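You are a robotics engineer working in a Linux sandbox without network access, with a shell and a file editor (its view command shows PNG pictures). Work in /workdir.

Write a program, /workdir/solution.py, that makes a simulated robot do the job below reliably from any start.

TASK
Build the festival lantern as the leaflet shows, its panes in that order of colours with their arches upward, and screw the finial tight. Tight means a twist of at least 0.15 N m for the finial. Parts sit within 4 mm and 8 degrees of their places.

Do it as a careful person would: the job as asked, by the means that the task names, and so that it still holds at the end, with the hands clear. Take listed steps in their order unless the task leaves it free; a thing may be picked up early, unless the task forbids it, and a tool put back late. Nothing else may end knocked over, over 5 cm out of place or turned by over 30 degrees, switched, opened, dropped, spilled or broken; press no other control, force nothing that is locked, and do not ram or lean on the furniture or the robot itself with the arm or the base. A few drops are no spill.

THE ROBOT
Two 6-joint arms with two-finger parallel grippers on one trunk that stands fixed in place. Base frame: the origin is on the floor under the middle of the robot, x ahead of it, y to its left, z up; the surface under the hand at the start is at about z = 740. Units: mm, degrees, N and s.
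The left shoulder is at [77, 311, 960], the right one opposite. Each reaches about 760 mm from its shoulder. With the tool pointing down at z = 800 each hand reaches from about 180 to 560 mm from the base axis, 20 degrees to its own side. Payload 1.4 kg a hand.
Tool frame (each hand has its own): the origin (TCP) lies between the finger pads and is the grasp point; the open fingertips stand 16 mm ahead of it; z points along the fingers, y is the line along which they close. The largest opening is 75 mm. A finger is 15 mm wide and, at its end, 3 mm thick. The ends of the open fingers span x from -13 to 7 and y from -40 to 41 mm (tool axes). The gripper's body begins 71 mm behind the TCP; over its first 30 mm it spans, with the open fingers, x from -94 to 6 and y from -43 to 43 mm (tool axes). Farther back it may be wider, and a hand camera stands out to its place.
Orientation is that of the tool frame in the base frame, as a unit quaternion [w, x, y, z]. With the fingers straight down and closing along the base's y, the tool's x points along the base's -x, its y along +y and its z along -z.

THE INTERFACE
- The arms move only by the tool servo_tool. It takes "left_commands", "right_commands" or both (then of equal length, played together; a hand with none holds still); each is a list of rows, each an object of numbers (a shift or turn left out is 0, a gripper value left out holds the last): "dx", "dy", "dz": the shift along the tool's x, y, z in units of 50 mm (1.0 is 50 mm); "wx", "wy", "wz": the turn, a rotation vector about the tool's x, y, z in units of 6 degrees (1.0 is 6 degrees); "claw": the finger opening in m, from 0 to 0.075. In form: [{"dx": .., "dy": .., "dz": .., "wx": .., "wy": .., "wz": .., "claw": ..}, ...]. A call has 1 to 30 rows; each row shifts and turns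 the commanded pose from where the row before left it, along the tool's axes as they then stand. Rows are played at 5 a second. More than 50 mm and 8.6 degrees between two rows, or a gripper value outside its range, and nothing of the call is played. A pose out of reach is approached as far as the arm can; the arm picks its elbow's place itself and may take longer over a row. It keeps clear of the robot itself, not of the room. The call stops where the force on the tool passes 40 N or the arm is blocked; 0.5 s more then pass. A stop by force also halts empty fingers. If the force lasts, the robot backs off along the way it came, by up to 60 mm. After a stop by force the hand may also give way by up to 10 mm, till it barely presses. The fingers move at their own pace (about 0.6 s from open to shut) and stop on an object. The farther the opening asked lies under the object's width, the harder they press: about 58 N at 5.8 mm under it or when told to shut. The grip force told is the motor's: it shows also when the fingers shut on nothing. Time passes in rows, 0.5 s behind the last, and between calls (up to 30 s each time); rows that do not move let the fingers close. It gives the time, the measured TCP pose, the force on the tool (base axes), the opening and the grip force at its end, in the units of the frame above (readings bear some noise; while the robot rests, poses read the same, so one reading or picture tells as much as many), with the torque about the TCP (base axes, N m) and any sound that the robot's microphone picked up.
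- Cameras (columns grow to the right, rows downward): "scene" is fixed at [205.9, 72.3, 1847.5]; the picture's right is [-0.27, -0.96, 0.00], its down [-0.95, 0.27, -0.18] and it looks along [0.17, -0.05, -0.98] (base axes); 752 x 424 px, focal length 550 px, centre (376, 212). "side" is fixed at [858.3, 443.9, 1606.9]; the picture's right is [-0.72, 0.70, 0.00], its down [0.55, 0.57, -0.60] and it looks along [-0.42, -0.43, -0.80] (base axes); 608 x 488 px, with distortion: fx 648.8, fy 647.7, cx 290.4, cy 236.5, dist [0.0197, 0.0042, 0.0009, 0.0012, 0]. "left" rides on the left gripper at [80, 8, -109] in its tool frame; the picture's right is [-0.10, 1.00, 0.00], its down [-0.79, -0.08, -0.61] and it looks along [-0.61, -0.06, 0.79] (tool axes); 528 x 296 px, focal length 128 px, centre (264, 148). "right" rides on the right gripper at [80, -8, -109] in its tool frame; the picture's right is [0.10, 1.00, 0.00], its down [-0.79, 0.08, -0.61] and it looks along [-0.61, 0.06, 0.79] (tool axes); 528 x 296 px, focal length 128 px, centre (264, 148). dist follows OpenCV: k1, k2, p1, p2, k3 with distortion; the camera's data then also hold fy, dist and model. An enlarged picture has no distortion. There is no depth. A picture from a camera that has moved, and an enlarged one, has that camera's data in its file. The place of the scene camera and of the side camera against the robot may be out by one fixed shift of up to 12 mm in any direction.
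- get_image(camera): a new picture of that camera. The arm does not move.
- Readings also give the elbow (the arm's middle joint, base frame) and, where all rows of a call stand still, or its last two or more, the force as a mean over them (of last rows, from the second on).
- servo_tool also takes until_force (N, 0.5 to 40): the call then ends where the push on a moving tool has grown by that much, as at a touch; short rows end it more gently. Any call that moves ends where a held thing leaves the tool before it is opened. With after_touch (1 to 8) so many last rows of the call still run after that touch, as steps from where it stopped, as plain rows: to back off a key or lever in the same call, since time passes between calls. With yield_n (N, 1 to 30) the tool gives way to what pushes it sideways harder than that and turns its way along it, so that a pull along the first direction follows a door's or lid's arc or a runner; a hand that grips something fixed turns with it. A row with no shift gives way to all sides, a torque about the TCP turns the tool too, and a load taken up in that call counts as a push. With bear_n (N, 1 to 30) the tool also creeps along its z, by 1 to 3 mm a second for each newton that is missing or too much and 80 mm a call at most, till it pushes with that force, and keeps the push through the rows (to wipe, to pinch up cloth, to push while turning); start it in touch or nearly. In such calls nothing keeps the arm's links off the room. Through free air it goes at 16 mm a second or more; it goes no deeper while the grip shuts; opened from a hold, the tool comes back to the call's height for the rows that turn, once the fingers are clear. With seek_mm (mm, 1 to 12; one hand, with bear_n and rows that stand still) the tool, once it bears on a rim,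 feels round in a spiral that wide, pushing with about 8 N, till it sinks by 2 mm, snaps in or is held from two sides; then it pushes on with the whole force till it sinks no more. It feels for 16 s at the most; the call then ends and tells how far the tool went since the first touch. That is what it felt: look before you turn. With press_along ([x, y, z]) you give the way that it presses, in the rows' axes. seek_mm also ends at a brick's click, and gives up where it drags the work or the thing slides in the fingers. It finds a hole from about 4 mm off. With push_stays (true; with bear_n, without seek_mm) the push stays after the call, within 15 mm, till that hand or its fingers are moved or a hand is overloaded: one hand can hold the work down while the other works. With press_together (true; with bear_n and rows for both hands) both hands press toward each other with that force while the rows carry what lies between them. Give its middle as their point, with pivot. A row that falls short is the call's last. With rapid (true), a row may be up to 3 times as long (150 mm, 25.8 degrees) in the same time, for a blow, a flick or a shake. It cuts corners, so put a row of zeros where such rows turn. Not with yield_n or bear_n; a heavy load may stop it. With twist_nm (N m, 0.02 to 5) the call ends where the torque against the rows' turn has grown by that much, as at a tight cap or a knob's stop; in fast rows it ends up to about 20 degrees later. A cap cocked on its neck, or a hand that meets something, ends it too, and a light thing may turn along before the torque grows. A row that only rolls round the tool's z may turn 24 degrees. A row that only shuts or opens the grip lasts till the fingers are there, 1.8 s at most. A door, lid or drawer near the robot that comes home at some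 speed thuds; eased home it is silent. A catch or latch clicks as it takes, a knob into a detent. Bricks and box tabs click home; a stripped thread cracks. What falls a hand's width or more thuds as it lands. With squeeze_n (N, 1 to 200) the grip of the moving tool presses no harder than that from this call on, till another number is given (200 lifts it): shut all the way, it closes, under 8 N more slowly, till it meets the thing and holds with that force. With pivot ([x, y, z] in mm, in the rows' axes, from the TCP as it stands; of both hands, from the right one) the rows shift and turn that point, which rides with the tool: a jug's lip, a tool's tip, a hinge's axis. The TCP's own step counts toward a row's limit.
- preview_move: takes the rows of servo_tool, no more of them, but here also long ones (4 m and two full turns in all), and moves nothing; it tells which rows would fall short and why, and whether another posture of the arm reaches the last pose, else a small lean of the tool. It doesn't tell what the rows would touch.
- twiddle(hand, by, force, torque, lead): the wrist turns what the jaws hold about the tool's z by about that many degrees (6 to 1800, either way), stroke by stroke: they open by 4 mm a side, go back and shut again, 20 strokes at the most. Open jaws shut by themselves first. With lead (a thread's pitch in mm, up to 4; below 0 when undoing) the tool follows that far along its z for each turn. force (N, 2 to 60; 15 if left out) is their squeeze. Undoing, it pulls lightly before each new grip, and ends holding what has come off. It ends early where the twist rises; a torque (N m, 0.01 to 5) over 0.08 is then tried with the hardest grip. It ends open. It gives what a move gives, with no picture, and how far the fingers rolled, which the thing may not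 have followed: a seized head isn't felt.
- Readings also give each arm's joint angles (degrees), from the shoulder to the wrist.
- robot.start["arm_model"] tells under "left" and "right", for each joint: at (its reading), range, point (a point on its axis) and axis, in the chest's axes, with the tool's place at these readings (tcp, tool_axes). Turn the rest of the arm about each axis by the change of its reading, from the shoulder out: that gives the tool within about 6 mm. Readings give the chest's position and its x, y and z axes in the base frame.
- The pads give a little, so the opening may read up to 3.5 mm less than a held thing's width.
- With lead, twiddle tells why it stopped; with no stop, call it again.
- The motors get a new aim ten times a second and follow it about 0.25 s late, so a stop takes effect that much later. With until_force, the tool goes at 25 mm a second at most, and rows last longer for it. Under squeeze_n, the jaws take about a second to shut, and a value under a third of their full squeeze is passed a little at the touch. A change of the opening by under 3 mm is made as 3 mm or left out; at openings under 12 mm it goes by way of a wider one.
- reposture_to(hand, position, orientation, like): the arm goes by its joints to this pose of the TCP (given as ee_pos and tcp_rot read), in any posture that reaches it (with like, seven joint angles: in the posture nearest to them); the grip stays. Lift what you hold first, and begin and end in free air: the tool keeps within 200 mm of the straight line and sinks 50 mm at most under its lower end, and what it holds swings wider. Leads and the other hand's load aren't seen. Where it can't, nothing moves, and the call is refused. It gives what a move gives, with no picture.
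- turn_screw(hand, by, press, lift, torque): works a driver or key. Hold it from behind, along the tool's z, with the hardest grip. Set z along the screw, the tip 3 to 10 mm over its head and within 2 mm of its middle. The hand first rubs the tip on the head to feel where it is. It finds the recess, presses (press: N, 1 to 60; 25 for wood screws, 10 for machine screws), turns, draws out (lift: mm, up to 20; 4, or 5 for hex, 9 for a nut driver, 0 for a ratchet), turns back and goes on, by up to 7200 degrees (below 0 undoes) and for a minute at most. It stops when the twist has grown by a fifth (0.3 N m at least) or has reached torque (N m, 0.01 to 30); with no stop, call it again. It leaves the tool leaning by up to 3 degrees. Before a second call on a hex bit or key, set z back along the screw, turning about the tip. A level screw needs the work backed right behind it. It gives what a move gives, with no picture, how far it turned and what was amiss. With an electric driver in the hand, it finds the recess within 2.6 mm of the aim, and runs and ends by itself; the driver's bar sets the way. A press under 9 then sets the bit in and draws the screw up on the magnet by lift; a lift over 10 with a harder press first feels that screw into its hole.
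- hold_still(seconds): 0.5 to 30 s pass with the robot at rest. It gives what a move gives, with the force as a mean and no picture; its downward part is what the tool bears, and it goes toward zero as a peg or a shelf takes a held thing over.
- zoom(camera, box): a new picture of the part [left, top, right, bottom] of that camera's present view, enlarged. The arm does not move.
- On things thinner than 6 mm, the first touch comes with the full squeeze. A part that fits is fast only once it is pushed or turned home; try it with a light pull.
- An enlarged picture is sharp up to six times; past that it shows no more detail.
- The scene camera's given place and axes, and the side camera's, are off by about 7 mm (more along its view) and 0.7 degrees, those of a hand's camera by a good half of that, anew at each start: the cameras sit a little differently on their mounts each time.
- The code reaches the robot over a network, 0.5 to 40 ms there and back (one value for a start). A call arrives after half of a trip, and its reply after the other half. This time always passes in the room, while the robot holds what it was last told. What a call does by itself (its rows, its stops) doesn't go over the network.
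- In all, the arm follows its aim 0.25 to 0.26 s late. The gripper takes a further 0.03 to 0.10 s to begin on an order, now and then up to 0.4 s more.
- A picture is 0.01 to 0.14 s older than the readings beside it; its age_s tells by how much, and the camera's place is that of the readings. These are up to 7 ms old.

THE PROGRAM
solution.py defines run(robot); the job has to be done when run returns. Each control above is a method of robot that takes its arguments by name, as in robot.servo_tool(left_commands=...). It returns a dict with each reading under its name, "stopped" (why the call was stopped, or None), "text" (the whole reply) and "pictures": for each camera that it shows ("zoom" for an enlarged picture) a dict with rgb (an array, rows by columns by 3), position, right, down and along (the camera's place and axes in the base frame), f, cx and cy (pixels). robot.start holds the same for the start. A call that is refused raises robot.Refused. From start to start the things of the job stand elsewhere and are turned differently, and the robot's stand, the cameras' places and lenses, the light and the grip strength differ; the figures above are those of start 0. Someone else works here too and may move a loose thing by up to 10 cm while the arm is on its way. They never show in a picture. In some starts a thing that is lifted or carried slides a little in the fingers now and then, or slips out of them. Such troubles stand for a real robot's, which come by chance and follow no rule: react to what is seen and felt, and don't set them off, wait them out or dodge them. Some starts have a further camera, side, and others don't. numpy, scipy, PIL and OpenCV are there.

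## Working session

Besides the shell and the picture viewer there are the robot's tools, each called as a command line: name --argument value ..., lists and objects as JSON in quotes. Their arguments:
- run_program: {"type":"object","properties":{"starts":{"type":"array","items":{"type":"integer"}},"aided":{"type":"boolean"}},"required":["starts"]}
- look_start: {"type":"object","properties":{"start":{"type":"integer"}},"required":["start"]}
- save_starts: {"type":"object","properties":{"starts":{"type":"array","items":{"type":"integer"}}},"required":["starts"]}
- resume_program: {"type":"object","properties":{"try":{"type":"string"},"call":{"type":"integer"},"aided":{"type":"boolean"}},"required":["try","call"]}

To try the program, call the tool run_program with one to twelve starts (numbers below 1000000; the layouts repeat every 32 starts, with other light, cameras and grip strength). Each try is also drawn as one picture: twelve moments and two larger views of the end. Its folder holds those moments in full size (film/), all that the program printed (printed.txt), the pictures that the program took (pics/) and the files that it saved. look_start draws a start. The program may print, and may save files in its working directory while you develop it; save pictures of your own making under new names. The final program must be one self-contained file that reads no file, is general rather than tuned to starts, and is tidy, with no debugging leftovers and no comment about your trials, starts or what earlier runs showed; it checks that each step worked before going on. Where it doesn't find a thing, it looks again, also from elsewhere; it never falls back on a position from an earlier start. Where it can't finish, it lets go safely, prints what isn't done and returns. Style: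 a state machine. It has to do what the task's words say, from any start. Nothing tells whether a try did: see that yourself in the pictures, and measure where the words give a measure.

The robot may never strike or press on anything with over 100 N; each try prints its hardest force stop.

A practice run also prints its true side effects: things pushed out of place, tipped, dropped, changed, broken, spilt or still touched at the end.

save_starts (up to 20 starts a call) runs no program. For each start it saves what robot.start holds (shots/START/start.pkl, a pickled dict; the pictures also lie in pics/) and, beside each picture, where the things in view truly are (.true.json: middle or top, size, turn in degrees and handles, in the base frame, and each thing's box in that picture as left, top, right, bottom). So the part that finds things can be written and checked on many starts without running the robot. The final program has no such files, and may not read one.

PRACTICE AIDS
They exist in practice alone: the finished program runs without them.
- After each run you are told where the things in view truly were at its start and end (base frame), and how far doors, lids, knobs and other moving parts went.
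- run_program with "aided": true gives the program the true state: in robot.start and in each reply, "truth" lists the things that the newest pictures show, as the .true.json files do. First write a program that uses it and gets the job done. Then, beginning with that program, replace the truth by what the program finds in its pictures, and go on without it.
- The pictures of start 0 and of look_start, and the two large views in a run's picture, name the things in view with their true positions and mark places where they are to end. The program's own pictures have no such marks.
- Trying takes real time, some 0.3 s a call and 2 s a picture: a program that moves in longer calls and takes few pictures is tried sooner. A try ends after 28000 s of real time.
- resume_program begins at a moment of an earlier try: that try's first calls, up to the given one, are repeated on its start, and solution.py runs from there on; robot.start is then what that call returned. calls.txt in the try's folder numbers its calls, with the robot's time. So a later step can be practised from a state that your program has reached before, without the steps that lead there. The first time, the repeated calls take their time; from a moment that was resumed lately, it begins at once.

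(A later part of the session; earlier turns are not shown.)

```bash
cd /workdir && cat st.py seg.py ov.py ed.py | head -120; ls runs | tail -30; for s in 64 65 66 67 68 69 70 71 72 73 74 75; do python3 st.py 043 $s 900 | cut -c1-1100; done
```

```text
# st.py RUN [start]: one line per step with setbacks
import sys,re,glob
for d in sorted(glob.glob(f'/workdir/runs/{sys.argv[1]}_*'+(sys.argv[2] if len(sys.argv)>2 else '')),key=lambda d:(len(d),d)):
    try: L=open(d+'/log.txt').read().split('\n')
    except Exception: continue
    out=[]; 
    for i,l in enumerate(L):
        c=l[1:5].strip()
        if 'STATE choose' in l: 
            m=l.split('choose')[1].split()[0]; (out.append(m[:3]) if m[:2]!='sb' else None)
        elif 'SABOTAGE' in l: out.append(f'**DROP{c}')
        elif 'SKIP' in l: out.append('SKIP')
        elif 'DOUBTFUL' in l: out.append(f'DOUBT{c}')
        elif 'STATE nudge' in l: out.append(f'NUDGE{c}')
        elif 'STATE search' in l: out.append(f'S{c}')
        elif 'STATE examine' in l: out.append('E')
        elif 'STATE fetch' in l: out.append('F')
        elif 'on purpose' in l: pass
        elif 'SETBACK' in l: out.append(f'<{c} '+l.split('SETBACK ')[1].replace('the ','')[:70]+'>')
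        elif 'STATE give_up' in l: out.append('GIVEUP')
        elif 'Traceback' in l: out.append('CRASH '+' / '.join(x.strip() for x in L[i:] if x and not x.startswith('['))[-260:])
        elif 'TEXT' in l: out.append(f'({c} '+l.split('TEXT ')[1][:20]+')')
        elif 'STATE thread' in l: out.append('THREAD')
        elif 'STATE run_down' in l: out[-1] += '.'
        elif 'STATE tighten' in l: out[-1] += '!'
        elif 'is tight' in l: out.append(l.split('tight:')[1])
        elif 'STATE finish' in l: out.append('FINISH')
    print(d.split('/')[-1],L[-2][:13],' '.join(out)[:int(sys.argv[3]) if len(sys.argv)>3 else 1100])
# seg.py RUN_startK from to [regex to drop] : compact log segment
import sys,re
L=open(f'/workdir/runs/{sys.argv[1]}/log.txt').read().split('\n'); a,b=int(sys.argv[2]),int(sys.argv[3]); drop=sys.argv[4] if len(sys.argv)>4 else 'PRINT'
for l in L:
    try: c=int(l[1:5])
    except Exception: continue
    if a<=c<=b and not re.search(drop+'|PRINT',l):
        s=l[13:]; s=re.sub(r'-?\d+\.\d*',lambda m:f'{float(m.group()):.1f}'.replace('-0.0','0').replace('.0','') if abs(float(m.group()))>=1 else f'{float(m.group()):.2f}'.replace('0.','.').replace('-.00','0').replace('.00','0'),s)
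        s=re.sub(r'\s+',' ',s).replace('[ ','[').replace(' ]',']').replace('claw None ','').replace('est-true','E')
        s=re.sub(r' M \[.*?\]','',s); s=re.sub(r' [\d.]+s$','',s)
        if ' obs' in s: s=re.sub(r' d \[.*?\]','',s)
        print(c,s.strip()[:170])
# ov.py RUN_startK n1 n2 ... : stack overlays into v/a.png  (S=scale)
import cv2,numpy as np,sys,os
a=[cv2.imread(f'runs/{sys.argv[1]}/o{int(n):03d}.jpg') for n in sys.argv[2:]]
for x,n in zip(a,sys.argv[2:]): cv2.putText(x,n,(3,14),0,0.5,(0,255,255),1)
w=max(x.shape[1] for x in a); s=float(os.environ.get('S',1))
im=np.vstack([np.pad(x,((0,0),(0,w-x.shape[1]),(0,0))) for x in a])
cv2.imwrite('v/a.png',cv2.resize(im,None,fx=s,fy=s,interpolation=cv2.INTER_AREA))
def sub(f,a,b,n=1):
    f='/workdir/'+f if '/' in f or f=='devlog.py' else '/workdir/src/'+f
    s=open(f).read(); assert a in s,(f,a); open(f,'w').write(s.replace(a,b,n))
def cut(f,a,b,new):
    f='/workdir/'+f if '/' in f or f=='devlog.py' else '/workdir/src/'+f
    s=open(f).read(); i=s.index(a); j=s.index(b,i) if b else len(s); open(f,'w').write(s[:i]+new+s[j:])
033_start1
034_start32
034_start34
034_start35
034_start39
034_start41
034_start43
035_start43
036_start43
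037_start43
038_start43
039_start43
040_start43
041_start64
041_start66
041_start69
042_start64
042_start66
043_start64
043_start65
043_start66
043_start67
043_start68
043_start69
043_start70
043_start71
043_start72
043_start73
043_start74
043_start75
043_start64 [1841 2157.6] E hol F hol E can F can F <170 fetch right arm was stopped: stopped in row 5 (right hand): held thing> E pil F <190 fetch left arm was stopped: stopped in row 2 (left hand): held thing l> E pil F pil F pil F pil F pil F pil F pil F **DROP516 (517 heard: thud) (519 heard: thud) S519 E pin pin F **DROP549 E gre F <682 fit green does not go in> DOUBT712 gre E S720 E gre E S742 E gre F E pil F DOUBT856 pil E S864 <917 search pillar is not to be seen> E S925 <976 search pillar is not to be seen> pil E S984 <1036 search pillar is not to be seen> SKIP pil F <1054 fetch fingers have missed pillar> E pil F <1075 fetch fingers have missed pillar> E pil F <1093 fetch fingers have missed pillar> E pil F <1120 fetch pillar is not to be seen in hand> E pil F DOUBT1191 pil E S1199 <1252 search pillar is not to be seen> E S1260 <1312 search pillar is not to be seen> E S1319 <1370 search pillar is not to
043_start65 [ 982 1137.6] E hol F hol E can F can F pil F pil F pil F <338 check pillar does not sit in its place> E pil F <349 fetch pillar is not where it was> E pil F DOUBT413 pil E S421 E pil E S442 E pil E S463 E S521 E S579 <631 search pillar is not to be seen> E S637 E S695 E S753 E S811 E S869 E S927 <979 search pillar is not to be seen> GIVEUP FINISH
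043_start66 [1287 1508.1] E hol F hol E can F can F **DROP166 (168 heard: thud) S169 <221 search pillar is not to be seen> E S227 E S286 <337 search pillar is not to be seen> E S344 <395 search pillar is not to be seen> E S402 <453 search pillar is not to be seen> E S460 <511 search pillar is not to be seen> SKIP pil F **DROP528 S531 E pil F E pil F pil F pil F **DROP731 (733 heard: thud, thud) S734 E S779 <830 search pillar is not to be seen> E S837 E S881 E S925 E S969 <1020 search pillar is not to be seen> E S1027 <1078 search pillar is not to be seen> SKIP pil F <1093 fetch pillar is not to be seen in hand> **DROP1094 S1097 E pil F E pil F pil F <1228 fetch pillar is not to be seen in hand> pil FINISH
043_start67 [1942 1909.5] E hol F hol E can F can F pil F pil F pil F pil F pil F pil F **DROP483 (484 heard: thud) E gre F (531 heard: thud) gre F **DROP555 (556 heard: thud) S558 E pin F pin F **DROP648 S651 E blu blu blu pin F DOUBT698 gre E S704 E gre E S724 E gre E S745 E S767 E S796 E S827 E S851 E gre F E pil F pil F pil pil NUDGE1049 <1049 nudge no hand can bring pillar to its place> SKIP pil F <1110 check green does not sit in its place> E gre F E blu F blu F blu NUDGE1266 E pin F <1429 fit blue is not to be seen in hand> <1436 carry blue has slid in fingers> blu F <1551 fit blue has slid in fingers> blu F <1606 carry blue has slid in fingers> <1706 fit blue is not to be seen in hand> blu F <1940 fit blue does not go in>
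043_start68 [1531 1569.8] E hol F hol E can F can F pil F pil F pil F pil F pil F DOUBT450 pil E pil F pin F gre F blu F blu F gre F pin E rin F **DROP864 (865 heard: thud) S867 E rin F rin E dom F **DROP964 E S973 (983 heard: thud) E dom F dom E bea F **DROP1070 S1073 E bea F bea E fin F THREAD <1199 thread finial has not caught thread> THREAD <1260 thread finial has not caught thread> THREAD <1347 reach finial is not on its stud> E fin F THREAD <1418 thread finial has not caught thread> THREAD <1450 thread finial has not caught thread> <1451 recover right arm cannot reach there> <1452 recover right arm cannot reach there> <1453 recover right arm cannot reach there> <1454 recover right arm cannot reach there> <1455 recover right arm cannot reach there> <1456 recover right arm cannot reach there> <1457 recover right arm cannot reach there> <1458 recover right arm cannot reach there> <1459 recover right arm cannot
043_start69 [ 692  877.8] E hol F hol E can F can F pil F pil F **DROP278 S281 E pil F E pil F pil F **DROP419 S422 E pil F <451 fetch left arm was stopped: stopped in row 2 (left hand): held thing l> E pil F pil F **DROP528 S531 E pil F <569 fetch pillar is not to be seen in hand> E pil F pil F pil FINISH
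043_start70 [ 540  513.6] E hol F hol E can F can F pil F pil F pil F pil F pil F pil F <540 fit pink is not to be seen in hand> <540 recover left arm cannot reach there> <540 recover left arm cannot reach there> <540 recover left arm cannot reach there> <540 recover left arm cannot reach there> <540 recover left arm cannot reach there> <540 recover left arm cannot reach there> <540 recover left arm cannot reach there> <540 recover left arm cannot reach there> <540 recover left arm cannot reach there> <540 recover left arm cannot reach there> <540 recover left arm cannot reach there> <540 recover left arm cannot reach there> <540 recover left arm cannot reach there> <540 recover left arm cannot reach there> GIVEUP <540 give_up no free way for left arm> FINISH <540 finish no free way for left arm>
043_start71 [1734 1870.9] E hol F hol E can F can F pil F pil F pil F pil F pil F pil F pin F gre F blu F blu F gre F pin F pin E rin F rin E dom F **DROP922 (923 heard: thud) S925 E dom F dom E bea F bea E fin F E fin F **DROP1110 (1111 heard: thud) S1113 E fin F <1141 fetch finial is not where it was> E fin F THREAD <1229 thread finial has not caught thread> THREAD <1273 thread finial has not caught thread> THREAD <1338 thread finial has slid in fingers> THREAD (1370 heard: thud) <1376 reach finial is not on its stud> E S1382 E fin F THREAD................!  0.25 N m. fin FINISH
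043_start72 [ 758  975.7] E hol F hol E can F **DROP125 S128 E can F can F **DROP207 S210 E pil F <241 fetch pillar is not to be seen in hand> E pil F pil F pil F **DROP393 S396 E pil F pil F **DROP486 S489 E pil F E pil F pil F **DROP608 S611 E pil F E pil F pil F pil FINISH
043_start73 [ 808  906.2] E hol F hol E can F can F pil F pil F pil F pil F pil F pil F pin F gre F **DROP582 E blu F blu F **DROP664 S667 E blu blu F gre F **DROP771 S774 E pin pin F <804 carry hand has no room for blue> <804 plan blue cannot be put anywhere as it is held> <804 plan blue cannot be put anywhere as it is held> <804 plan blue cannot be put anywhere as it is held> <804 plan blue cannot be put anywhere as it is held> <804 plan blue cannot be put anywhere as it is held> <804 plan blue cannot be put anywhere as it is held> <804 plan blue cannot be put anywhere as it is held> <804 plan blue cannot be put anywhere as it is held> <804 plan blue cannot be put anywhere as it is held> <804 plan blue cannot be put anywhere as it is held> <804 plan blue cannot be put anywhere as it is held> <804 plan blue cannot be put anywhere as it is held> <804 plan blue cannot be put anywhere as it is held> GIVEUP FINISH
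043_start74 [1332 1488.5] E hol F hol E can F can F pil F pil F pil F pil F pil F pil F pin F gre F blu F blu F gre F pin E rin F rin E dom F **DROP866 (867 heard: thud) S869 E dom F dom E bea F bea E fin F **DROP1013 S1016 E fin F THREAD................!  0.27 N m. fin FINISH
043_start75 [ 517  545.4] E hol F **DROP64 S67 E hol F <89 fetch holder is not where it was> E S95 E hol F hol E can F can F pil F pil F pil F pil F pil F pil FINISH
```

```bash
cd /workdir && python3 seg.py 043_start68 1168 1262 'dome|ring' | cut -c1-175 | head -150
```

```text
1168 play l n6 claw 0 {'squeeze_n': 40} tcp [-183.5 -53.4 24.4] err [.73 3.6 .33] .88 F [-1.4 1.4 2.6] gap 25
1169 play l n2 tcp [-181.9 -55.8 25.6] err [1.6 2.4 -1.9] .61 F [-1.1 .80 -.30] gap 25
1170 play l n5 tcp [-181.9 -58.3 40.7] err [1.6 -.23 -4] .37 F [.20 .40 0] gap 25
1172 obs304 l tcp [-181 -57.9 39.6] sup 239/.83
1172 finial [-171.4 -54.1 28.7] ax[-57.3 .44] moved [-.43 -.45 -.15 -.03 -.30 0] sup 71/.72
1172 STATE carry finial sb0 rt2931
1174 play l n42 tcp [-8.2 7.6 226.3] err [.70 .68 -4.4] .30 F [-.60 .80 .80] gap 25
1175 play r n20 claw 75 tcp [-140.4 -143.9 195.6] err [-1.9 1.9 1.1] .51 F [-.20 .50 .20] gap 74.8
1177 obs305 r tcp [-140.3 -143 196] sup 600/.68
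1179 obs306 r tcp [-140.5 -143.1 196] sup 606/.70
1182 obs307 l tcp [-8.4 6.9 225.8] sup 203/.69
1182 finial [.23 -.99 216.3] ax[-1.4 .30] moved [.14 -.12 -.07 -.05 -1 0] sup 83/.74
1182 STATE fit finial sb0 rt2963
1183 play l n5 tcp [-7.8 7.6 210.7] err [.97 0 -5.3] .42 F [-.70 -.60 .70] gap 24.8
1186 obs308 l tcp [-7.6 8.6 210.8] sup 297/.63
1186 finial [1.2 .70 201.2] ax[-.56 -.48] moved [.23 -.01 .15 -.03 -.06 0] sup 79/.79
1187 play l n2 tcp [-8.6 7.9 213.2] err [.95 -.17 -5.2] .22 F [.20 -.20 -1.1] gap 24.8
1190 obs309 l tcp [-8.2 8.5 212.9] sup 281/.62
1190 finial [.63 .58 203.4] ax[-.54 -.58] moved [.06 -.01 .05 -.03 .25 0] sup 86/.75
1191 play l n2 tcp [-8.5 8.2 209.4] err [.99 -.04 -4.5] .40 F [.60 -.40 -1] gap 24.8
1191 STATE release finial sb0 rt2984
1191 STATE thread finial sb0 rt2984
1192 play r n20 tcp [-277.9 -468.6 248.3] err [-2.6 1.9 -1] .23 F [-.70 .20 .70] gap 74.8
1193 play l n5 tcp [-7.1 8.1 209.4] err [4.1 -3 12.2] 3.3 F [-.10 .90 1.9] gap 24.8
1194 play l n4 tcp [-7.1 8.1 209.4] err [4.1 -3 11.5] 3.2 F [-.40 -.40 3.5] gap 24.8
1195 play l n14 tcp [3.2 12.8 209.2] err [2.7 -.68 3.8] 3.1 F [-.60 -.90 3.5] gap 24.8
1196 play l n3 tcp [3.7 12.6 210.3] err [.61 .12 -4.3] .55 F [.50 .20 -1.1] gap 24.8
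1198 obs310 l tcp [2.8 11.1 210.2] sup 148/.46
1198 finial [.08 -.61 200.6] ax[.70 .60] moved [.12 -.04 .01 .02 -.79 0] sup 61/.82
1199 play l n22 tcp [-9.9 -2 209.7] err [.89 .69 -6.1] 1 F [-1.5 .50 -1.6] gap 24.8
1199 SETBACK thread the finial has not caught the thread
1199 STATE recover finial sb1 rt3074
1200 play l n2 tcp [-9.2 -.97 214.2] err [1.2 .66 -6.3] .67 F [.30 .40 -.90] gap 24.8
1201 play l n5 tcp [-9.5 -1.2 232.4] err [1.2 .23 -5.1] .51 F [.40 -1.2 -2.1] gap 24.8
1201 STATE plan finial sb1 rt3080
1201 take l at [-174 -49 13] tilt18 w25.5 c13.5 q[67 63 60 74 96 -114] | put l at [0 1 200] tilt89 w25.5 c4.6 q[38 24 132 -64 87 0]
1201 STATE carry finial sb1 rt3080
1202 play l n14 tcp [-8.6 12 225.4] err [.79 2.3 -8.8] 1.4 F [-.40 .90 -.20] gap 24.8
1203 play r n20 claw 75 tcp [-138.8 -144.5 196.7] err [-1 .40 1.4] .36 F [1.1 .90 .50] gap 74.8
1205 obs311 r tcp [-138.6 -143.8 195.9] sup 559/.64
1207 obs312 r tcp [-138.7 -143.8 195.8] sup 550/.63
1210 obs313 l tcp [-9.1 11.7 224.9] sup 73/.24
1210 finial [-.27 3.7 215] ax[-.52 -.37] moved [.20 .02 .01 .03 -1.1 0] sup 59/.54
1212 FIND find_in_hand True finial [-.30 3.7 215] ax[-.38 -.49] z1 perched False moved 0
1212 STATE fit finial sb1 rt3105
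1213 play l n4 tcp [-8 10.6 214.3] err [.59 1.9 -5.9] .89 F [.30 -.60 .10] gap 24.8
1216 obs314 l tcp [-8.1 10.3 215] sup 114/.29
1216 finial [.79 2.3 205.2] ax[-.41 -.56] moved [.04 .01 .04 .02 .13 0] sup 71/.60
1218 FIND find_in_hand True finial [.79 2.3 205.2] ax[-.45 -.53] z1 perched False moved 0
1219 play l n2 tcp [-8.4 11.5 215.1] err [.86 1.4 -4.4] .45 F [.40 .10 .30] gap 24.8
1222 obs315 l tcp [-8.5 11.4 215] sup 115/.29
1222 finial [.34 3.5 205.2] ax[-.71 -.43] moved [-.11 -.01 -.05 .04 .16 0] sup 70/.60
1224 FIND find_in_hand True finial [.32 3.5 205.1] ax[-.60 -.54] z1 perched False moved 0
1225 play l n2 tcp [-9 11.4 214.8] err [.46 .29 -3.5] .38 F [-.80 -.70 -.60] gap 24.8
1228 obs316 l tcp [-8.6 11.8 214.8] sup 116/.29
1228 finial [.26 3.8 205] ax[-1.1 -.25] moved [.06 0 .03 .03 -.32 0] sup 72/.61
1229 play l n2 tcp [-8.1 12.3 214.8] err [1.4 .12 -2.4] .29 F [-.30 0 1.4] gap 24.8
1232 obs317 l tcp [-8.3 12.1 214.9] sup 116/.29
1232 finial [.62 4.2 205.1] ax[-1.2 -.25] moved [-.02 -.02 -.01 .02 .09 0] sup 72/.61
1233 play l n2 tcp [-8.6 12.6 214.8] err [.99 -.45 -1.4] .29 F [-.20 -.60 .90] gap 24.8
1236 obs318 l tcp [-8.5 12.8 214.5] sup 118/.29
1236 finial [.41 4.7 204.8] ax[-1.5 -.10] moved [.04 0 .02 .01 .03 0] sup 70/.59
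1238 FIND find_in_hand True finial [.53 4.6 204.9] ax[-1.6 -.07] z1 perched False moved .20
1239 play l n3 tcp [-8.3 12.6 214.9] err [1.1 -1.5 -2] .73 F [-.10 .10 .10] gap 24.8
1242 obs319 l tcp [-8 12.8 214.9] sup 111/.28
1242 finial [1 4.7 205.3] ax[-1.3 .03] moved [.03 -.02 0 .02 .07 0] sup 68/.59
1244 FIND find_in_hand True finial [1.1 4.7 205.4] ax[-1.3 .07] z1 perched False moved 0
1245 play l n2 tcp [-8.9 13.9 214.4] err [.71 -1.2 .43] .77 F [-.20 -.60 1.3] gap 24.8
1248 obs320 l tcp [-9 13.8 214.6] sup 112/.28
1248 finial [.12 5.5 205.2] ax[-1.4 .15] moved [.08 -.02 .06 .01 .13 0] sup 66/.58
1250 FIND find_in_hand True finial [.22 5.5 205.3] ax[-1.5 .27] z1 perched False moved .10
1251 play l n3 tcp [-8.1 14.2 214.2] err [2.1 -1.7 4.3] 1.5 F [-.10 0 2.9] gap 24.8
1251 STATE release finial sb1 rt3209
1251 STATE thread finial sb1 rt3209
1252 play r n20 tcp [-275 -468.7 249.1] err [-1.6 1.9 1.1] .28 F [.30 -.60 .40] gap 74.8
1253 play l n5 tcp [-7.4 14.7 216.6] err [4.7 -3.9 15.8] 4.3 F [.50 -.90 2.3] gap 24.8
1254 play l n4 tcp [-7.7 15.8 216.5] err [4.3 -3 13.8] 4 F [.40 .30 .50] gap 24.8
1255 play l n14 tcp [3.8 19.4 215.3] err [1.9 -.46 6.4] 3.6 F [-.40 .50 4.2] gap 24.8
1256 play l n3 tcp [3.3 19.5 215.1] err [.72 .90 -4] .33 F [-.50 -.10 -.60] gap 24.8
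1258 obs321 l tcp [2.7 20.5 215.3] sup 80/.31
1258 finial [-.06 8.7 205.7] ax[.70 -1] moved [-.13 -.01 .02 .04 .87 0] sup 62/.58
1259 FIND find_in_hand True finial [-.05 8.8 205.7] ax[.57 -1.6] z1 perched False moved .10
1260 play l n22 tcp [-9.9 4.7 216] err [2.5 -.01 -2.2] .63 F [-.60 0 -.30] gap 24.8
1260 SETBACK thread the finial has not caught the thread
1260 STATE recover finial sb2 rt3301
1261 play l n2 tcp [-9.5 6 215.8] err [1.9 -.68 .38] .92 F [-.10 -.50 4] gap 24.8
1262 play l n4 tcp [-10.4 7.3 227.8] err [1.1 .69 -6.8] .65 F [1.2 -1.5 -2] gap 24.8
1262 STATE plan finial sb2 rt3309
1262 take l at [-174 -49 13] tilt18 w25.5 c13.5 q[67 63 60 74 96 -114] | put l at [-1 6 200] tilt89 w25.5 c4.9 q[37 24 133 -66 86 1]
1262 STATE carry finial sb2 rt3309
```

```bash
cd /workdir && python3 seg.py 043_start68 1186 1216 'play' | cut -c1-175 | head -50; python3 ov.py 043_start68 309 310 313 314 318
```

```text
1186 obs308 l tcp [-7.6 8.6 210.8] sup 297/.63
1186 finial [1.2 .70 201.2] ax[-.56 -.48] moved [.23 -.01 .15 -.03 -.06 0] sup 79/.79
1186 dome [.94 .70 111.6] ax[-.59 -.27] | E [-.53 -.51 .58] tilt 0 moved [-.32 .05 -.02 -.04 -.02 0] sup 165/.60
1186 ring [-.09 -.18 106.4] ax[-.28 -.16] | E [-.12 -.19 .40] tilt 0 moved [.28 -.08 .01 -.01 -.01 0] sup 19/.55
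1190 obs309 l tcp [-8.2 8.5 212.9] sup 281/.62
1190 finial [.63 .58 203.4] ax[-.54 -.58] moved [.06 -.01 .05 -.03 .25 0] sup 86/.75
1190 dome [.86 .59 111.6] ax[-.61 -.22] | E [-.62 -.58 .58] tilt 0 moved [-.10 .08 -.02 -.04 0 0] sup 153/.59
1190 ring [-.04 -.31 106.4] ax[-.28 -.15] | E [-.07 -.32 .41] tilt 0 moved [.08 -.01 .02 -.01 -.01 0] sup 10/.39
1191 STATE release finial sb0 rt2984
1191 STATE thread finial sb0 rt2984
1198 obs310 l tcp [2.8 11.1 210.2] sup 148/.46
1198 finial [.08 -.61 200.6] ax[.70 .60] moved [.12 -.04 .01 .02 -.79 0] sup 61/.82
1198 dome [1.1 1.7 111.6] ax[-.59 -.21] | E [-1.4 .56 -1.4] tilt 1 moved [.20 .34 .03 .02 0 0] sup 50/.27
1198 ring [.19 .43 106.4] ax[-.27 -.12] | E [-.84 .42 .41] tilt 0 moved [-.41 .36 0 -.02 -.02 0] sup 19/.57
1199 SETBACK thread the finial has not caught the thread
1199 STATE recover finial sb1 rt3074
1201 STATE plan finial sb1 rt3080
1201 take l at [-174 -49 13] tilt18 w25.5 c13.5 q[67 63 60 74 96 -114] | put l at [0 1 200] tilt89 w25.5 c4.6 q[38 24 132 -64 87 0]
1201 STATE carry finial sb1 rt3080
1205 obs311 r tcp [-138.6 -143.8 195.9] sup 559/.64
1207 obs312 r tcp [-138.7 -143.8 195.8] sup 550/.63
1210 obs313 l tcp [-9.1 11.7 224.9] sup 73/.24
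1210 finial [-.27 3.7 215] ax[-.52 -.37] moved [.20 .02 .01 .03 -1.1 0] sup 59/.54
1210 dome [1.5 2.2 111.6] ax[-.58 -.21] | E [1.1 -4.9 -15.4] tilt 2 moved [.27 .05 0 0 0 0] sup 8/.05
1210 ring [.40 .74 106.4] ax[-.26 -.12] | E [-.63 -.27 .42] tilt 0 moved [.02 .25 .01 -.01 0 0] sup 4/.27
1212 FIND find_in_hand True finial [-.30 3.7 215] ax[-.38 -.49] z1 perched False moved 0
1212 STATE fit finial sb1 rt3105
1216 obs314 l tcp [-8.1 10.3 215] sup 114/.29
1216 finial [.79 2.3 205.2] ax[-.41 -.56] moved [.04 .01 .04 .02 .13 0] sup 71/.60
1216 dome [.81 3.8 111.6] ax[-.58 -.18] | E [-.65 -1.3 -5.4] tilt 2 moved [.18 .74 .01 -.01 0 0] sup 22/.10
1216 ring [-.09 1.6 106.4] ax[-.26 -.10] | E [-1.1 .61 .43] tilt 0 moved [-.66 .02 .01 -.01 -.02 0] sup 4/.18
```

View /workdir/v/a.png

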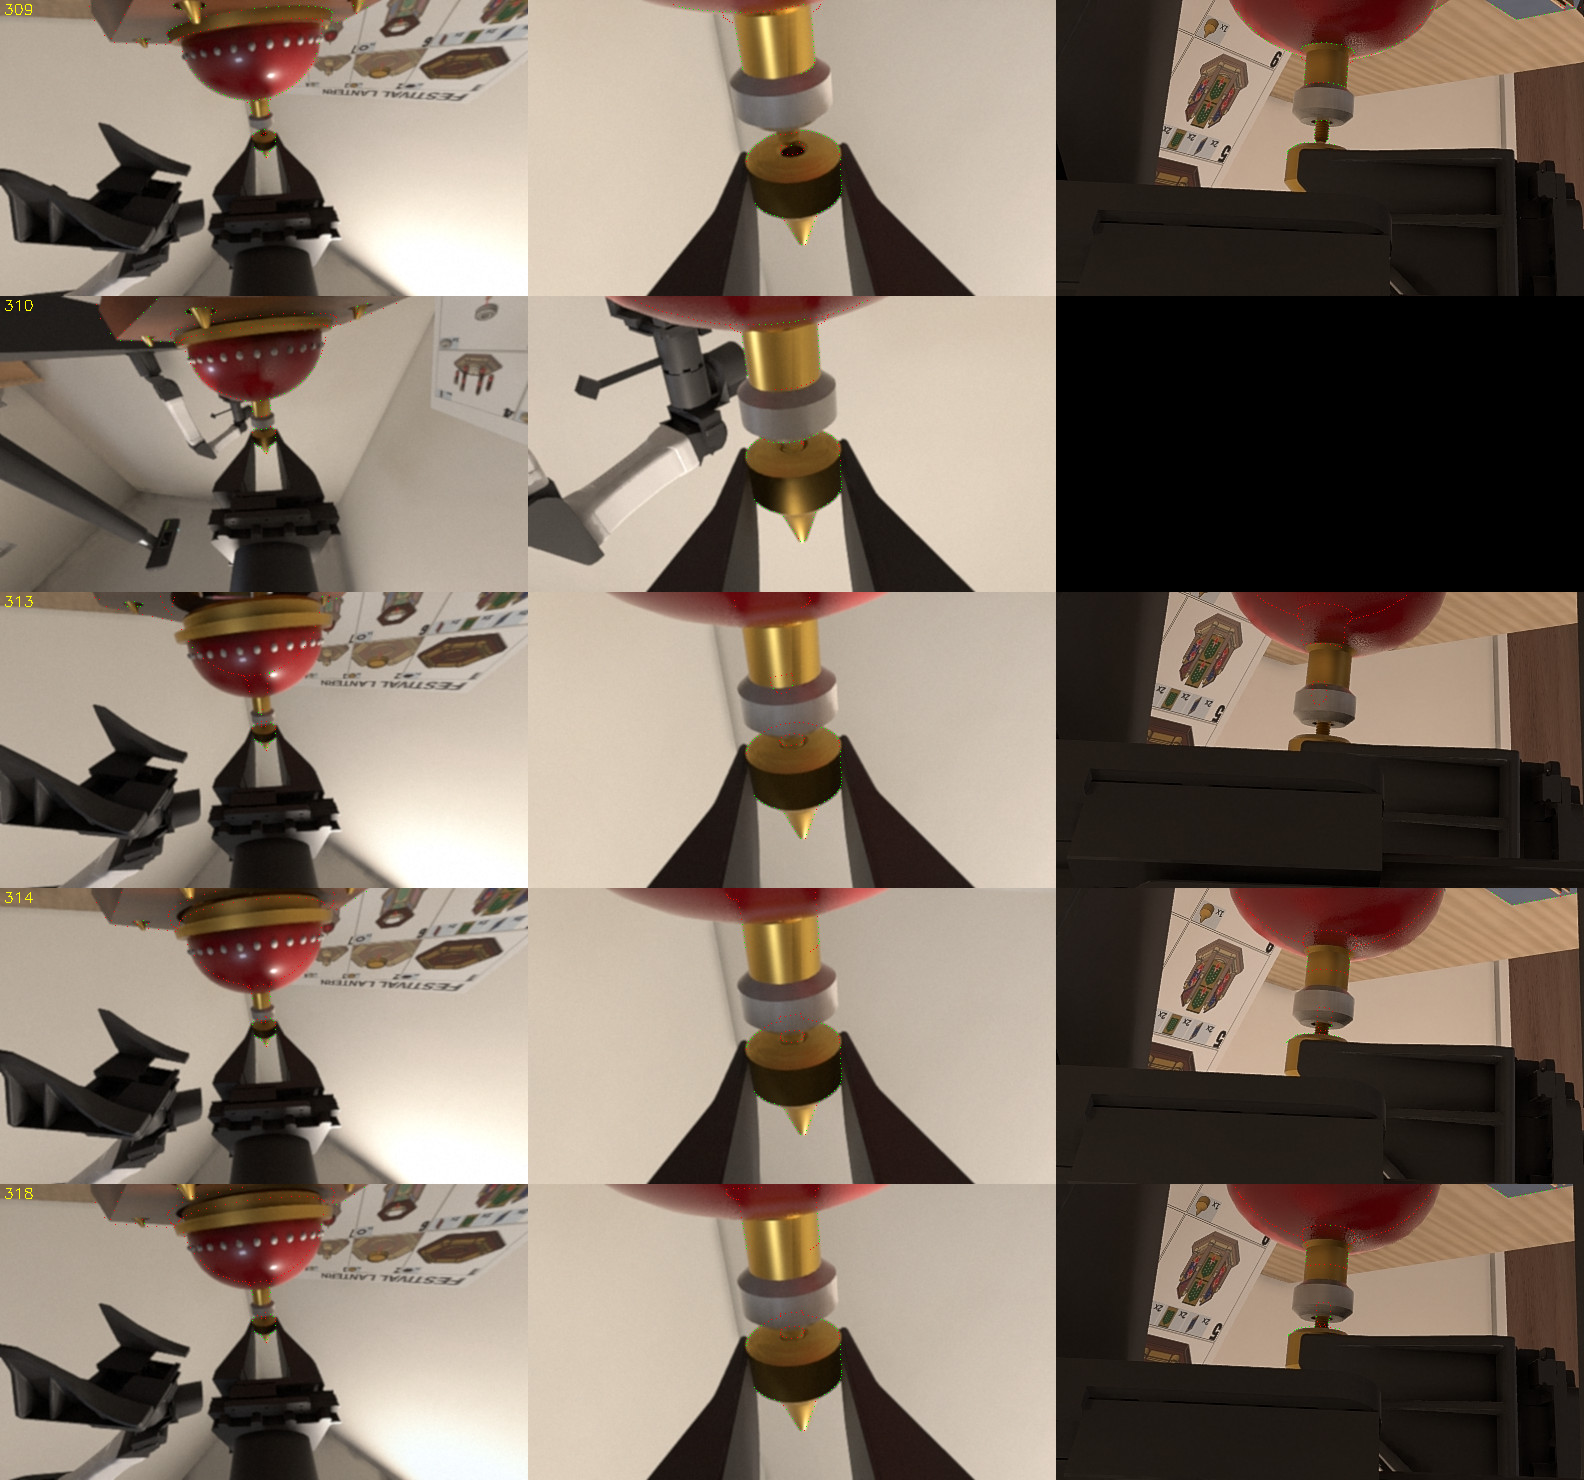

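```bash
cd /workdir && python3 seg.py 043_start71 1200 1376 'ring|FIND|play r' | cut -c1-150 | grep -v "obs.* r tcp" | awk 'NR<=60 || NR>125' | head -130
```

```text
1205 finial [3.2 4 205.8] ax[-.82 -.75] moved [0 .03 -.11 -.01 -.36 0] sup 32/.41
1205 dome [2.5 1.1 111.6] ax[-.48 .39] | E [.13 -1.6 .61] tilt 0 moved [-.02 -.01 -.01 -.02 -.01 0] sup 219/.67
1211 finial [2.7 3.7 204.4] ax[-1.6 .59] moved [-.09 -.12 -.04 .03 -.15 .01] sup 36/.45
1211 dome [1.6 -.45 111.6] ax[-.42 .39] | E [.29 -1.1 .59] tilt 0 moved [-.05 -.03 -.02 .01 .01 0] sup 220/.68
1217 finial [1.6 2.9 204.3] ax[-.80 .03] moved [.06 -.02 -.03 .01 -.20 0] sup 32/.39
1217 dome [.67 -1.2 111.6] ax[-.34 .37] | E [.40 -1.9 .57] tilt 0 moved [-.03 .02 -.01 .02 .02 0] sup 212/.67
1220 STATE release finial sb2.5 rt3002
1220 STATE thread finial sb2.5 rt3002
1221 play l n26 tcp [-333.1 591.7 251.8] err [-.56 .84 -1.5] .13 F [.30 -.50 -.80] gap 74.6
1227 finial [-.45 1.4 204.4] ax[.23 -.48] moved [-.03 .04 .13 0 .13 0] sup 27/.39
1227 dome [-1.6 -2.5 111.6] ax[-.30 .31] | E [.18 -1.3 -.41] tilt 0 moved [-.17 -.06 .01 .03 0 0] sup 139/.64
1229 SETBACK thread the finial has not caught the thread
1229 STATE recover finial sb3.5 rt3074
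1231 STATE plan finial sb3.5 rt3080
1231 take r at [-73 151 8] tilt27 w25.5 c14.9 q[38 58 70 30 74 3] | put r at [-2 -2 200] tilt37 w25.5 c10 q[42 46 58 71 126 -100]
1231 STATE carry finial sb3.5 rt3080
1235 finial [-5.1 -4.9 219.5] ax[-.53 1.1] moved [0 -.01 -.08 0 .09 0] sup 34/.48
1235 dome [.46 -1.8 111.6] ax[-.31 .27] | E [-.78 -1.6 .61] tilt 0 moved [-.14 .01 .01 .01 -.01 0] sup 136/.62
1236 STATE fit finial sb3.5 rt3096
1239 finial [.67 -2.5 205.6] ax[-.72 1] moved [-.03 .07 .25 -.01 -.26 0] sup 27/.42
1239 dome [1.4 -1.7 111.6] ax[-.31 .26] | E [.21 -1.5 .63] tilt 0 moved [0 -.03 .01 0 0 0] sup 135/.57
1243 finial [1.6 -2.9 206.2] ax[-.96 1.1] moved [0 -.05 -.14 .01 -.13 0] sup 30/.43
1243 dome [2.6 -2 111.7] ax[-.31 .26] | E [-.66 -.79 .65] tilt 0 moved [-.02 .01 .01 0 0 0] sup 122/.52
1247 finial [3.5 -3.6 206.9] ax[-1.9 1.9] moved [.01 -.01 -.11 0 .22 0] sup 24/.35
1247 dome [4.7 -2.6 111.7] ax[-.33 .26] | E [-.58 -.40 -.32] tilt 0 moved [-.01 .04 .01 0 -.01 0] sup 110/.48
1251 finial [6 -4.1 207] ax[-1.4 1.2] moved [-.01 -.02 -.02 .01 -.16 0] sup 28/.41
1251 dome [7.2 -2.9 111.7] ax[-.34 .26] | E [-1.1 -.72 -.29] tilt 0 moved [-.08 -.12 .01 0 -.01 0] sup 86/.37
1255 finial [7.6 -4.4 206.4] ax[-1.2 1.1] moved [.01 -.10 -.23 .02 -.03 .01] sup 34/.50
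1255 dome [8.9 -3.1 111.7] ax[-.34 .25] | E [-1.4 -.88 -.26] tilt 0 moved [.03 -.01 .01 .01 0 0] sup 99/.42
1259 finial [9.4 -4.4 206.2] ax[-.80 1.4] moved [0 -.11 -.22 .03 -.27 .01] sup 31/.46
1259 dome [10.5 -3 111.8] ax[-.35 .23] | E [-.74 .22 -.23] tilt 0 moved [.13 .02 .01 .01 0 0] sup 101/.43
1263 finial [10.8 -5.6 206.1] ax[-1.1 1.4] moved [0 -.04 -.08 .01 0 0] sup 30/.46
1263 dome [11.8 -3.7 111.8] ax[-.34 .23] | E [-1.4 -.53 -.19] tilt 0 moved [0 -.01 .01 .01 0 0] sup 92/.39
1265 STATE release finial sb3.5 rt3197
1265 STATE thread finial sb3.5 rt3197
1271 finial [11.4 -6.1 205.6] ax[0 .68] moved [0 -.10 -.28 .02 .12 .01] sup 34/.50
1271 dome [12 -3 111.8] ax[-.35 .22] | E [-.26 -.83 -.17] tilt 0 moved [.05 -.14 0 0 0 0] sup 92/.39
1273 SETBACK thread the finial has not caught the thread
1273 STATE recover finial sb4.5 rt3245
1275 STATE plan finial sb4.5 rt3257
1275 take r at [-73 151 8] tilt27 w25.5 c14.9 q[38 58 70 30 74 2] | put r at [11 -3 200] tilt36 w25.5 c14.7 q[10 39 70 57 57 114]
1275 STATE carry finial sb4.5 rt3257
1278 play l n26 claw 75 tcp [-126.5 164.7 195.3] err [.13 .93 -1.1] .34 F [-.80 .50 .10] gap 74.6
1280 obs331 l tcp [-126.8 163.6 195.5] sup 581/.64
1282 obs332 l tcp [-127 163.8 195.5] sup 585/.64
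1285 finial [13.9 -4.7 217] ax[.73 .93] moved [-.11 -.11 -.13 .03 -1.2 .01] sup 28/.39
1285 dome [3 -1.3 111.8] ax[-.32 .22] | E [2.8 -1.1 .84] tilt 0 moved [-1.1 1.4 .02 .02 .02 0] sup 64/.22
1287 STATE fit finial sb4.5 rt3289
1291 finial [4.3 -1.9 203.1] ax[-.26 -1] moved [-.04 -.03 -.66 .01 .52 0] sup 36/.44
1291 dome [.30 -.94 111.8] ax[-.31 .25] | E [1.1 -1.8 .82] tilt 0 moved [-.09 -.26 -.02 -.01 -.01 0] sup 226/.68
1297 finial [2 -.94 203.6] ax[-.43 -.50] moved [.02 -.01 .09 .01 .30 0] sup 35/.42
1297 dome [-1.4 -.35 111.8] ax[-.34 .26] | E [1.3 -2.1 .78] tilt 0 moved [-.15 .20 -.02 -.01 -.02 0] sup 208/.62
1303 finial [-1.1 .29 204.6] ax[-.51 -.02] moved [.08 .08 .03 -.01 -.18 -.01] sup 32/.39
1303 dome [-2.6 -.23 111.7] ax[-.36 .28] | E [1.1 -2 -.26] tilt 0 moved [-.09 .08 -.02 -.02 -.02 0] sup 210/.63
1309 finial [-2.3 .36 204.6] ax[-.53 .16] moved [.10 .10 -.18 -.01 -.48 -.01] sup 34/.39
1309 dome [-3.9 -.03 111.7] ax[-.40 .30] | E [.76 -2.8 -.27] tilt 0 moved [0 -.01 -.01 -.02 -.02 0] sup 201/.61
1315 finial [-3 .61 204.7] ax[-1.3 -.69] moved [-.05 .01 .03 .01 .64 0] sup 31/.37
1315 dome [-4.6 .15 111.8] ax[-.42 .32] | E [1.1 -2.6 -.25] tilt 0 moved [-.02 -.01 .01 -.02 -.01 0] sup 213/.64
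1321 finial [-3.5 1.4 204.9] ax[-.99 -.75] moved [-.03 .04 .18 0 .62 0] sup 33/.39
1321 dome [-5.2 .96 111.8] ax[-.44 .34] | E [1.5 -2.8 -.23] tilt 0 moved [.04 .01 0 -.02 -.01 0] sup 208/.63
```

```bash
cd /workdir && python3 seg.py 043_start71 1183 1232 'ring|FIND' | cut -c1-150 | head -60; grep -n "obs.* r tcp" runs/043_start71/log.txt | awk -F'obs' '{print $1, substr($2,1,4)}' | awk '$2>1180 && $2<1240' | head -20
```

```text
1184 play r n3 tcp [2.2 -6.1 223.3] err [1.7 .04 3.2] 1.6 F [.70 -.70 3.9] gap 27.5
1187 obs315 r tcp [2.4 -7 223.1] sup 591/.78
1187 finial [3 2.1 207.1] ax[-.63 -1.9] moved [0 -.03 -.28 .01 .14 0] sup 37/.50
1187 dome [3.3 1.4 111.6] ax[-.43 .24] | E [-.06 -1.5 .62] tilt 0 moved [.04 .01 0 -.03 .03 0] sup 222/.69
1190 play r n4 tcp [2.1 -6 222.8] err [1.6 .07 4.6] 2.2 F [1 -2 2.7] gap 27.5
1193 obs316 r tcp [2.4 -6.5 223.2] sup 593/.78
1193 finial [3 2.5 206.6] ax[-.52 -1.3] moved [-.02 -.03 -.06 0 .41 0] sup 38/.51
1193 dome [3.1 1.4 111.6] ax[-.45 .30] | E [.80 -2.4 .62] tilt 0 moved [-.02 .02 0 -.04 0 0] sup 223/.69
1196 play r n3 tcp [2.2 -4.8 223] err [2.4 .54 5.1] 2 F [-.20 -1.5 3.9] gap 27.7
1199 obs317 r tcp [2.5 -5.2 223.3] sup 599/.78
1199 finial [3.1 3.6 206.7] ax[-.67 -.50] moved [-.05 -.02 -.01 0 -.01 0] sup 37/.49
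1199 dome [3.1 1.9 111.6] ax[-.46 .37] | E [.79 -1.8 -.37] tilt 0 moved [.03 -.01 0 -.04 .01 0] sup 226/.69
1202 play r n2 tcp [2.4 -4.9 223] err [2.7 .72 4.3] 2 F [2 -.50 3.4] gap 27.5
1205 obs318 r tcp [2.5 -5 222.8] sup 600/.77
1205 finial [3.2 4 205.8] ax[-.82 -.75] moved [0 .03 -.11 -.01 -.36 0] sup 32/.41
1205 dome [2.5 1.1 111.6] ax[-.48 .39] | E [.13 -1.6 .61] tilt 0 moved [-.02 -.01 -.01 -.02 -.01 0] sup 219/.67
1208 play r n2 tcp [2.4 -6.3 222.6] err [4 .31 3.3] 1.9 F [1.8 -.40 3] gap 27.5
1211 obs319 r tcp [2 -5.5 222.4] sup 618/.77
1211 finial [2.7 3.7 204.4] ax[-1.6 .59] moved [-.09 -.12 -.04 .03 -.15 .01] sup 36/.45
1211 dome [1.6 -.45 111.6] ax[-.42 .39] | E [.29 -1.1 .59] tilt 0 moved [-.05 -.03 -.02 .01 .01 0] sup 220/.68
1214 play r n3 tcp [1.7 -7.7 222.2] err [4.5 .72 4.4] 2.1 F [1.9 1.1 2.6] gap 27.5
1217 obs320 r tcp [1.3 -6.5 222.3] sup 619/.77
1217 finial [1.6 2.9 204.3] ax[-.80 .03] moved [.06 -.02 -.03 .01 -.20 0] sup 32/.39
1217 dome [.67 -1.2 111.6] ax[-.34 .37] | E [.40 -1.9 .57] tilt 0 moved [-.03 .02 -.01 .02 .02 0] sup 212/.67
1220 play r n3 tcp [2 -7.3 221.8] err [5.2 2.2 5.4] 2.7 F [1.7 .50 3.7] gap 27.5
1220 STATE release finial sb2.5 rt3002
1220 STATE thread finial sb2.5 rt3002
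1221 play l n26 tcp [-333.1 591.7 251.8] err [-.56 .84 -1.5] .13 F [.30 -.50 -.80] gap 74.6
1222 play r n5 tcp [1.4 -9.4 222.4] err [4.5 4.8 10.8] 4.1 F [1.6 1.5 5] gap 27.5
1223 play r n5 tcp [1.7 -8.7 222.4] err [3.5 5 9.4] 3.8 F [1.3 .30 5.8] gap 27.5
1224 play r n6 tcp [1.1 -9.2 223.2] err [6.6 8.5 16.6] 6.2 F [.80 2 8.6] gap 27.5
1225 play r n3 tcp [-1.1 -8.8 222.9] err [2.6 1.4 2.2] 1.9 F [2 .70 1.8] gap 27.5
1227 obs321 r tcp [-1.4 -8.2 222.2] sup 509/.79
1227 finial [-.45 1.4 204.4] ax[.23 -.48] moved [-.03 .04 .13 0 .13 0] sup 27/.39
1227 dome [-1.6 -2.5 111.6] ax[-.30 .31] | E [.18 -1.3 -.41] tilt 0 moved [-.17 -.06 .01 .03 0 0] sup 139/.64
1229 play r n4 tcp [.13 -9.5 221.8] err [2.8 1 1.8] 1.3 F [-1.1 1 .70] gap 27.5
1229 SETBACK thread the finial has not caught the thread
1229 STATE recover finial sb3.5 rt3074
1230 play r n2 tcp [.29 -7.5 221.3] err [3.4 1.4 3.9] 2 F [-1.3 .10 1.9] gap 27.5
1231 play r n5 tcp [-1.9 -10.3 232.1] err [1.4 -.98 -2] .60 F [-1 -.60 -.30] gap 27.5
1231 STATE plan finial sb3.5 rt3080
1231 take r at [-73 151 8] tilt27 w25.5 c14.9 q[38 58 70 30 74 3] | put r at [-2 -2 200] tilt37 w25.5 c10 q[42 46 58 71 126 -100]
1231 STATE carry finial sb3.5 rt3080
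1173:[1153 1180.1]   307 
1176:[1156 1182.4]   308 
1179:[1159 1183.9]   309 
1184:[1164 1189.0]   310 
1192:[1175 1204.3]   313 
1199:[1181 1209.0]   314 
1205:[1187 1211.7]   315 
1211:[1193 1214.4]   316 
1217:[1199 1217.0]   317 
1223:[1205 1219.6]   318 
1229:[1211 1222.0]   319 
1235:[1217 1224.7]   320 
1248:[1227 1239.2]   321 
```

```bash
cd /workdir && python3 seg.py 043_start71 1135 1176 'ring|dome' | cut -c1-150 | head -50; python3 ov.py 043_start71 308 309 310 313 320
```

```text
1135 obs301 r tcp [-97.2 139.4 93.1] sup 683/.80
1135 finial [-74.6 145.7 4.5] ax[-14.8 -6] moved [-.11 .91 -.24 .05 -.06 -.06] sup 21/.39
1136 play r n5 tcp [-96.1 139.6 53.1] err [.46 -3.3 -2.5] .25 F [-.90 -1.1 .10] gap 41.4
1138 obs302 r tcp [-95.3 138.7 53.2] sup 631/.76
1138 finial [-75.2 145.2 4.4] ax[-14.7 -6.2] moved [.13 -.68 .08 .04 .15 .15] sup 18/.26
1139 play r n6 tcp [-85 143.6 24.9] err [.12 -2.5 -1] .30 F [-.50 -.30 .70] gap 41.6
1141 obs303 r tcp [-84.5 143.2 25.3] sup 523/.69
1141 finial [-75.3 145.5 4.3] ax[-14.7 -6.3] moved [-.30 -.08 -.10 .03 .16 .16] sup 16/.22
1141 SETBACK fetch the finial is not where it was
1141 STATE recover finial sb2.5 rt2811
1141 STATE examine finial sb2.5 rt2811
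1142 play r n11 tcp [-55.5 146.3 117] err [1.4 -2.2 -1.5] .52 F [-1.7 -.60 -1.3] gap 41.4
1144 obs304 r tcp [-55.7 146.6 117.1] sup 532/.77
1145 play r n15 tcp [-88.8 139.8 87.2] err [.25 -1.8 -2.7] .47 F [.70 .20 -.60] gap 41.4
1147 obs305 r tcp [-88.4 139.9 86.9] sup 380/.76
1147 FIND find_near True finial [-73.4 150.5 8.4] ax[-29.8 -39] z.52 perched True moved 6.4
1147 STATE choose finial sb2.5 rt2825
1147 STATE plan finial sb2.5 rt2825
1147 take r at [-73 150 8] tilt27 w25.5 c17.1 q[38 58 70 31 73 2] | put r at [2 0 200] tilt35 w25.5 c9.1 q[41 46 58 70 124 -102]
1147 STATE fetch finial sb2.5 rt2827
1148 play r n8 claw 41.5 tcp [-81.5 132.4 94.5] err [.60 -1.1 -1.6] .47 F [-1.7 -1.7 -.10] gap 41.4
1150 obs306 r tcp [-80.9 132.1 95] sup 436/.75
1150 finial [-73.2 150.7 8.4] ax[-30.3 -38.5] moved [.05 -.19 -.29 -.42 .54 -.33] sup 20/.39
1151 play r n8 tcp [-80.1 131.2 55.9] err [1.1 -2.5 -.28] .31 F [.10 -.20 .60] gap 41.4
1153 obs307 r tcp [-80.8 131.8 56] sup 443/.73
1153 finial [-72.5 150.5 8.4] ax[-30.7 -38.3] moved [-.44 -.55 -.21 -.33 .31 -.21] sup 25/.44
1154 play r n6 tcp [-77.8 138.1 24.3] err [.91 -3.9 -1.1] .45 F [-.80 -1.2 .80] gap 41.4
1156 obs308 r tcp [-76.7 136.8 24.4] sup 423/.69
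1156 finial [-72.3 150.8 8.5] ax[-30.7 -38.3] moved [.24 -.13 -.24 -.01 0 0] sup 25/.41
1157 play r n2 tcp [-78.2 139.3 25] err [.59 -3.9 -.73] .42 F [-.20 -.50 -.10] gap 41.4
1159 obs309 r tcp [-78.1 139.2 24.6] sup 440/.72
1159 finial [-72.1 151 8.6] ax[-30.7 -38.3] moved [.05 -.18 -.19 -.03 .02 -.02] sup 24/.40
1160 play r n6 claw 0 {'squeeze_n': 40} tcp [-76.7 140.7 24.4] err [2 -2.4 -.91] .31 F [-1.2 -.80 1] gap 27.7
1161 play r n2 tcp [-76.4 141.3 28.4] err [1.1 -3.1 -1.9] .44 F [-.20 0 -1.2] gap 27.7
1162 play r n5 tcp [-77.4 141.2 43.2] err [.17 -3 -4.2] .27 F [1.3 1.3 -.60] gap 27.7
1164 obs310 r tcp [-77.5 140.8 42.9] sup 527/.76
1164 finial [-72.8 151 26.9] ax[-31.1 -38.2] moved [-.09 .19 -.03 -.04 -.57 -.01] sup 37/.50
1165 FIND find_in_hand True finial [-72.9 151.1 27.3] ax[-31.5 -38.3] z.50 perched False moved .30
1165 STATE carry finial sb2.5 rt2862
1167 play r n32 tcp [.54 -9.5 235] err [1.3 -3.3 -4.9] .40 F [2.4 -.30 -.90] gap 27.7
1168 play l n26 claw 75 tcp [-127.7 162.9 194.1] err [-2 -.98 -2.5] .60 F [-.20 -.70 .20] gap 74.6
1170 obs311 l tcp [-128.7 161.8 194.2] sup 717/.76
1172 obs312 l tcp [-128.8 161.7 194.2] sup 716/.76
1175 obs313 r tcp [-.57 -9.4 235] sup 585/.83
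1175 finial [-.08 -.95 218.3] ax[-.14 1.3] moved [-.05 .06 .47 -.01 -.74 0] sup 41/.54
```

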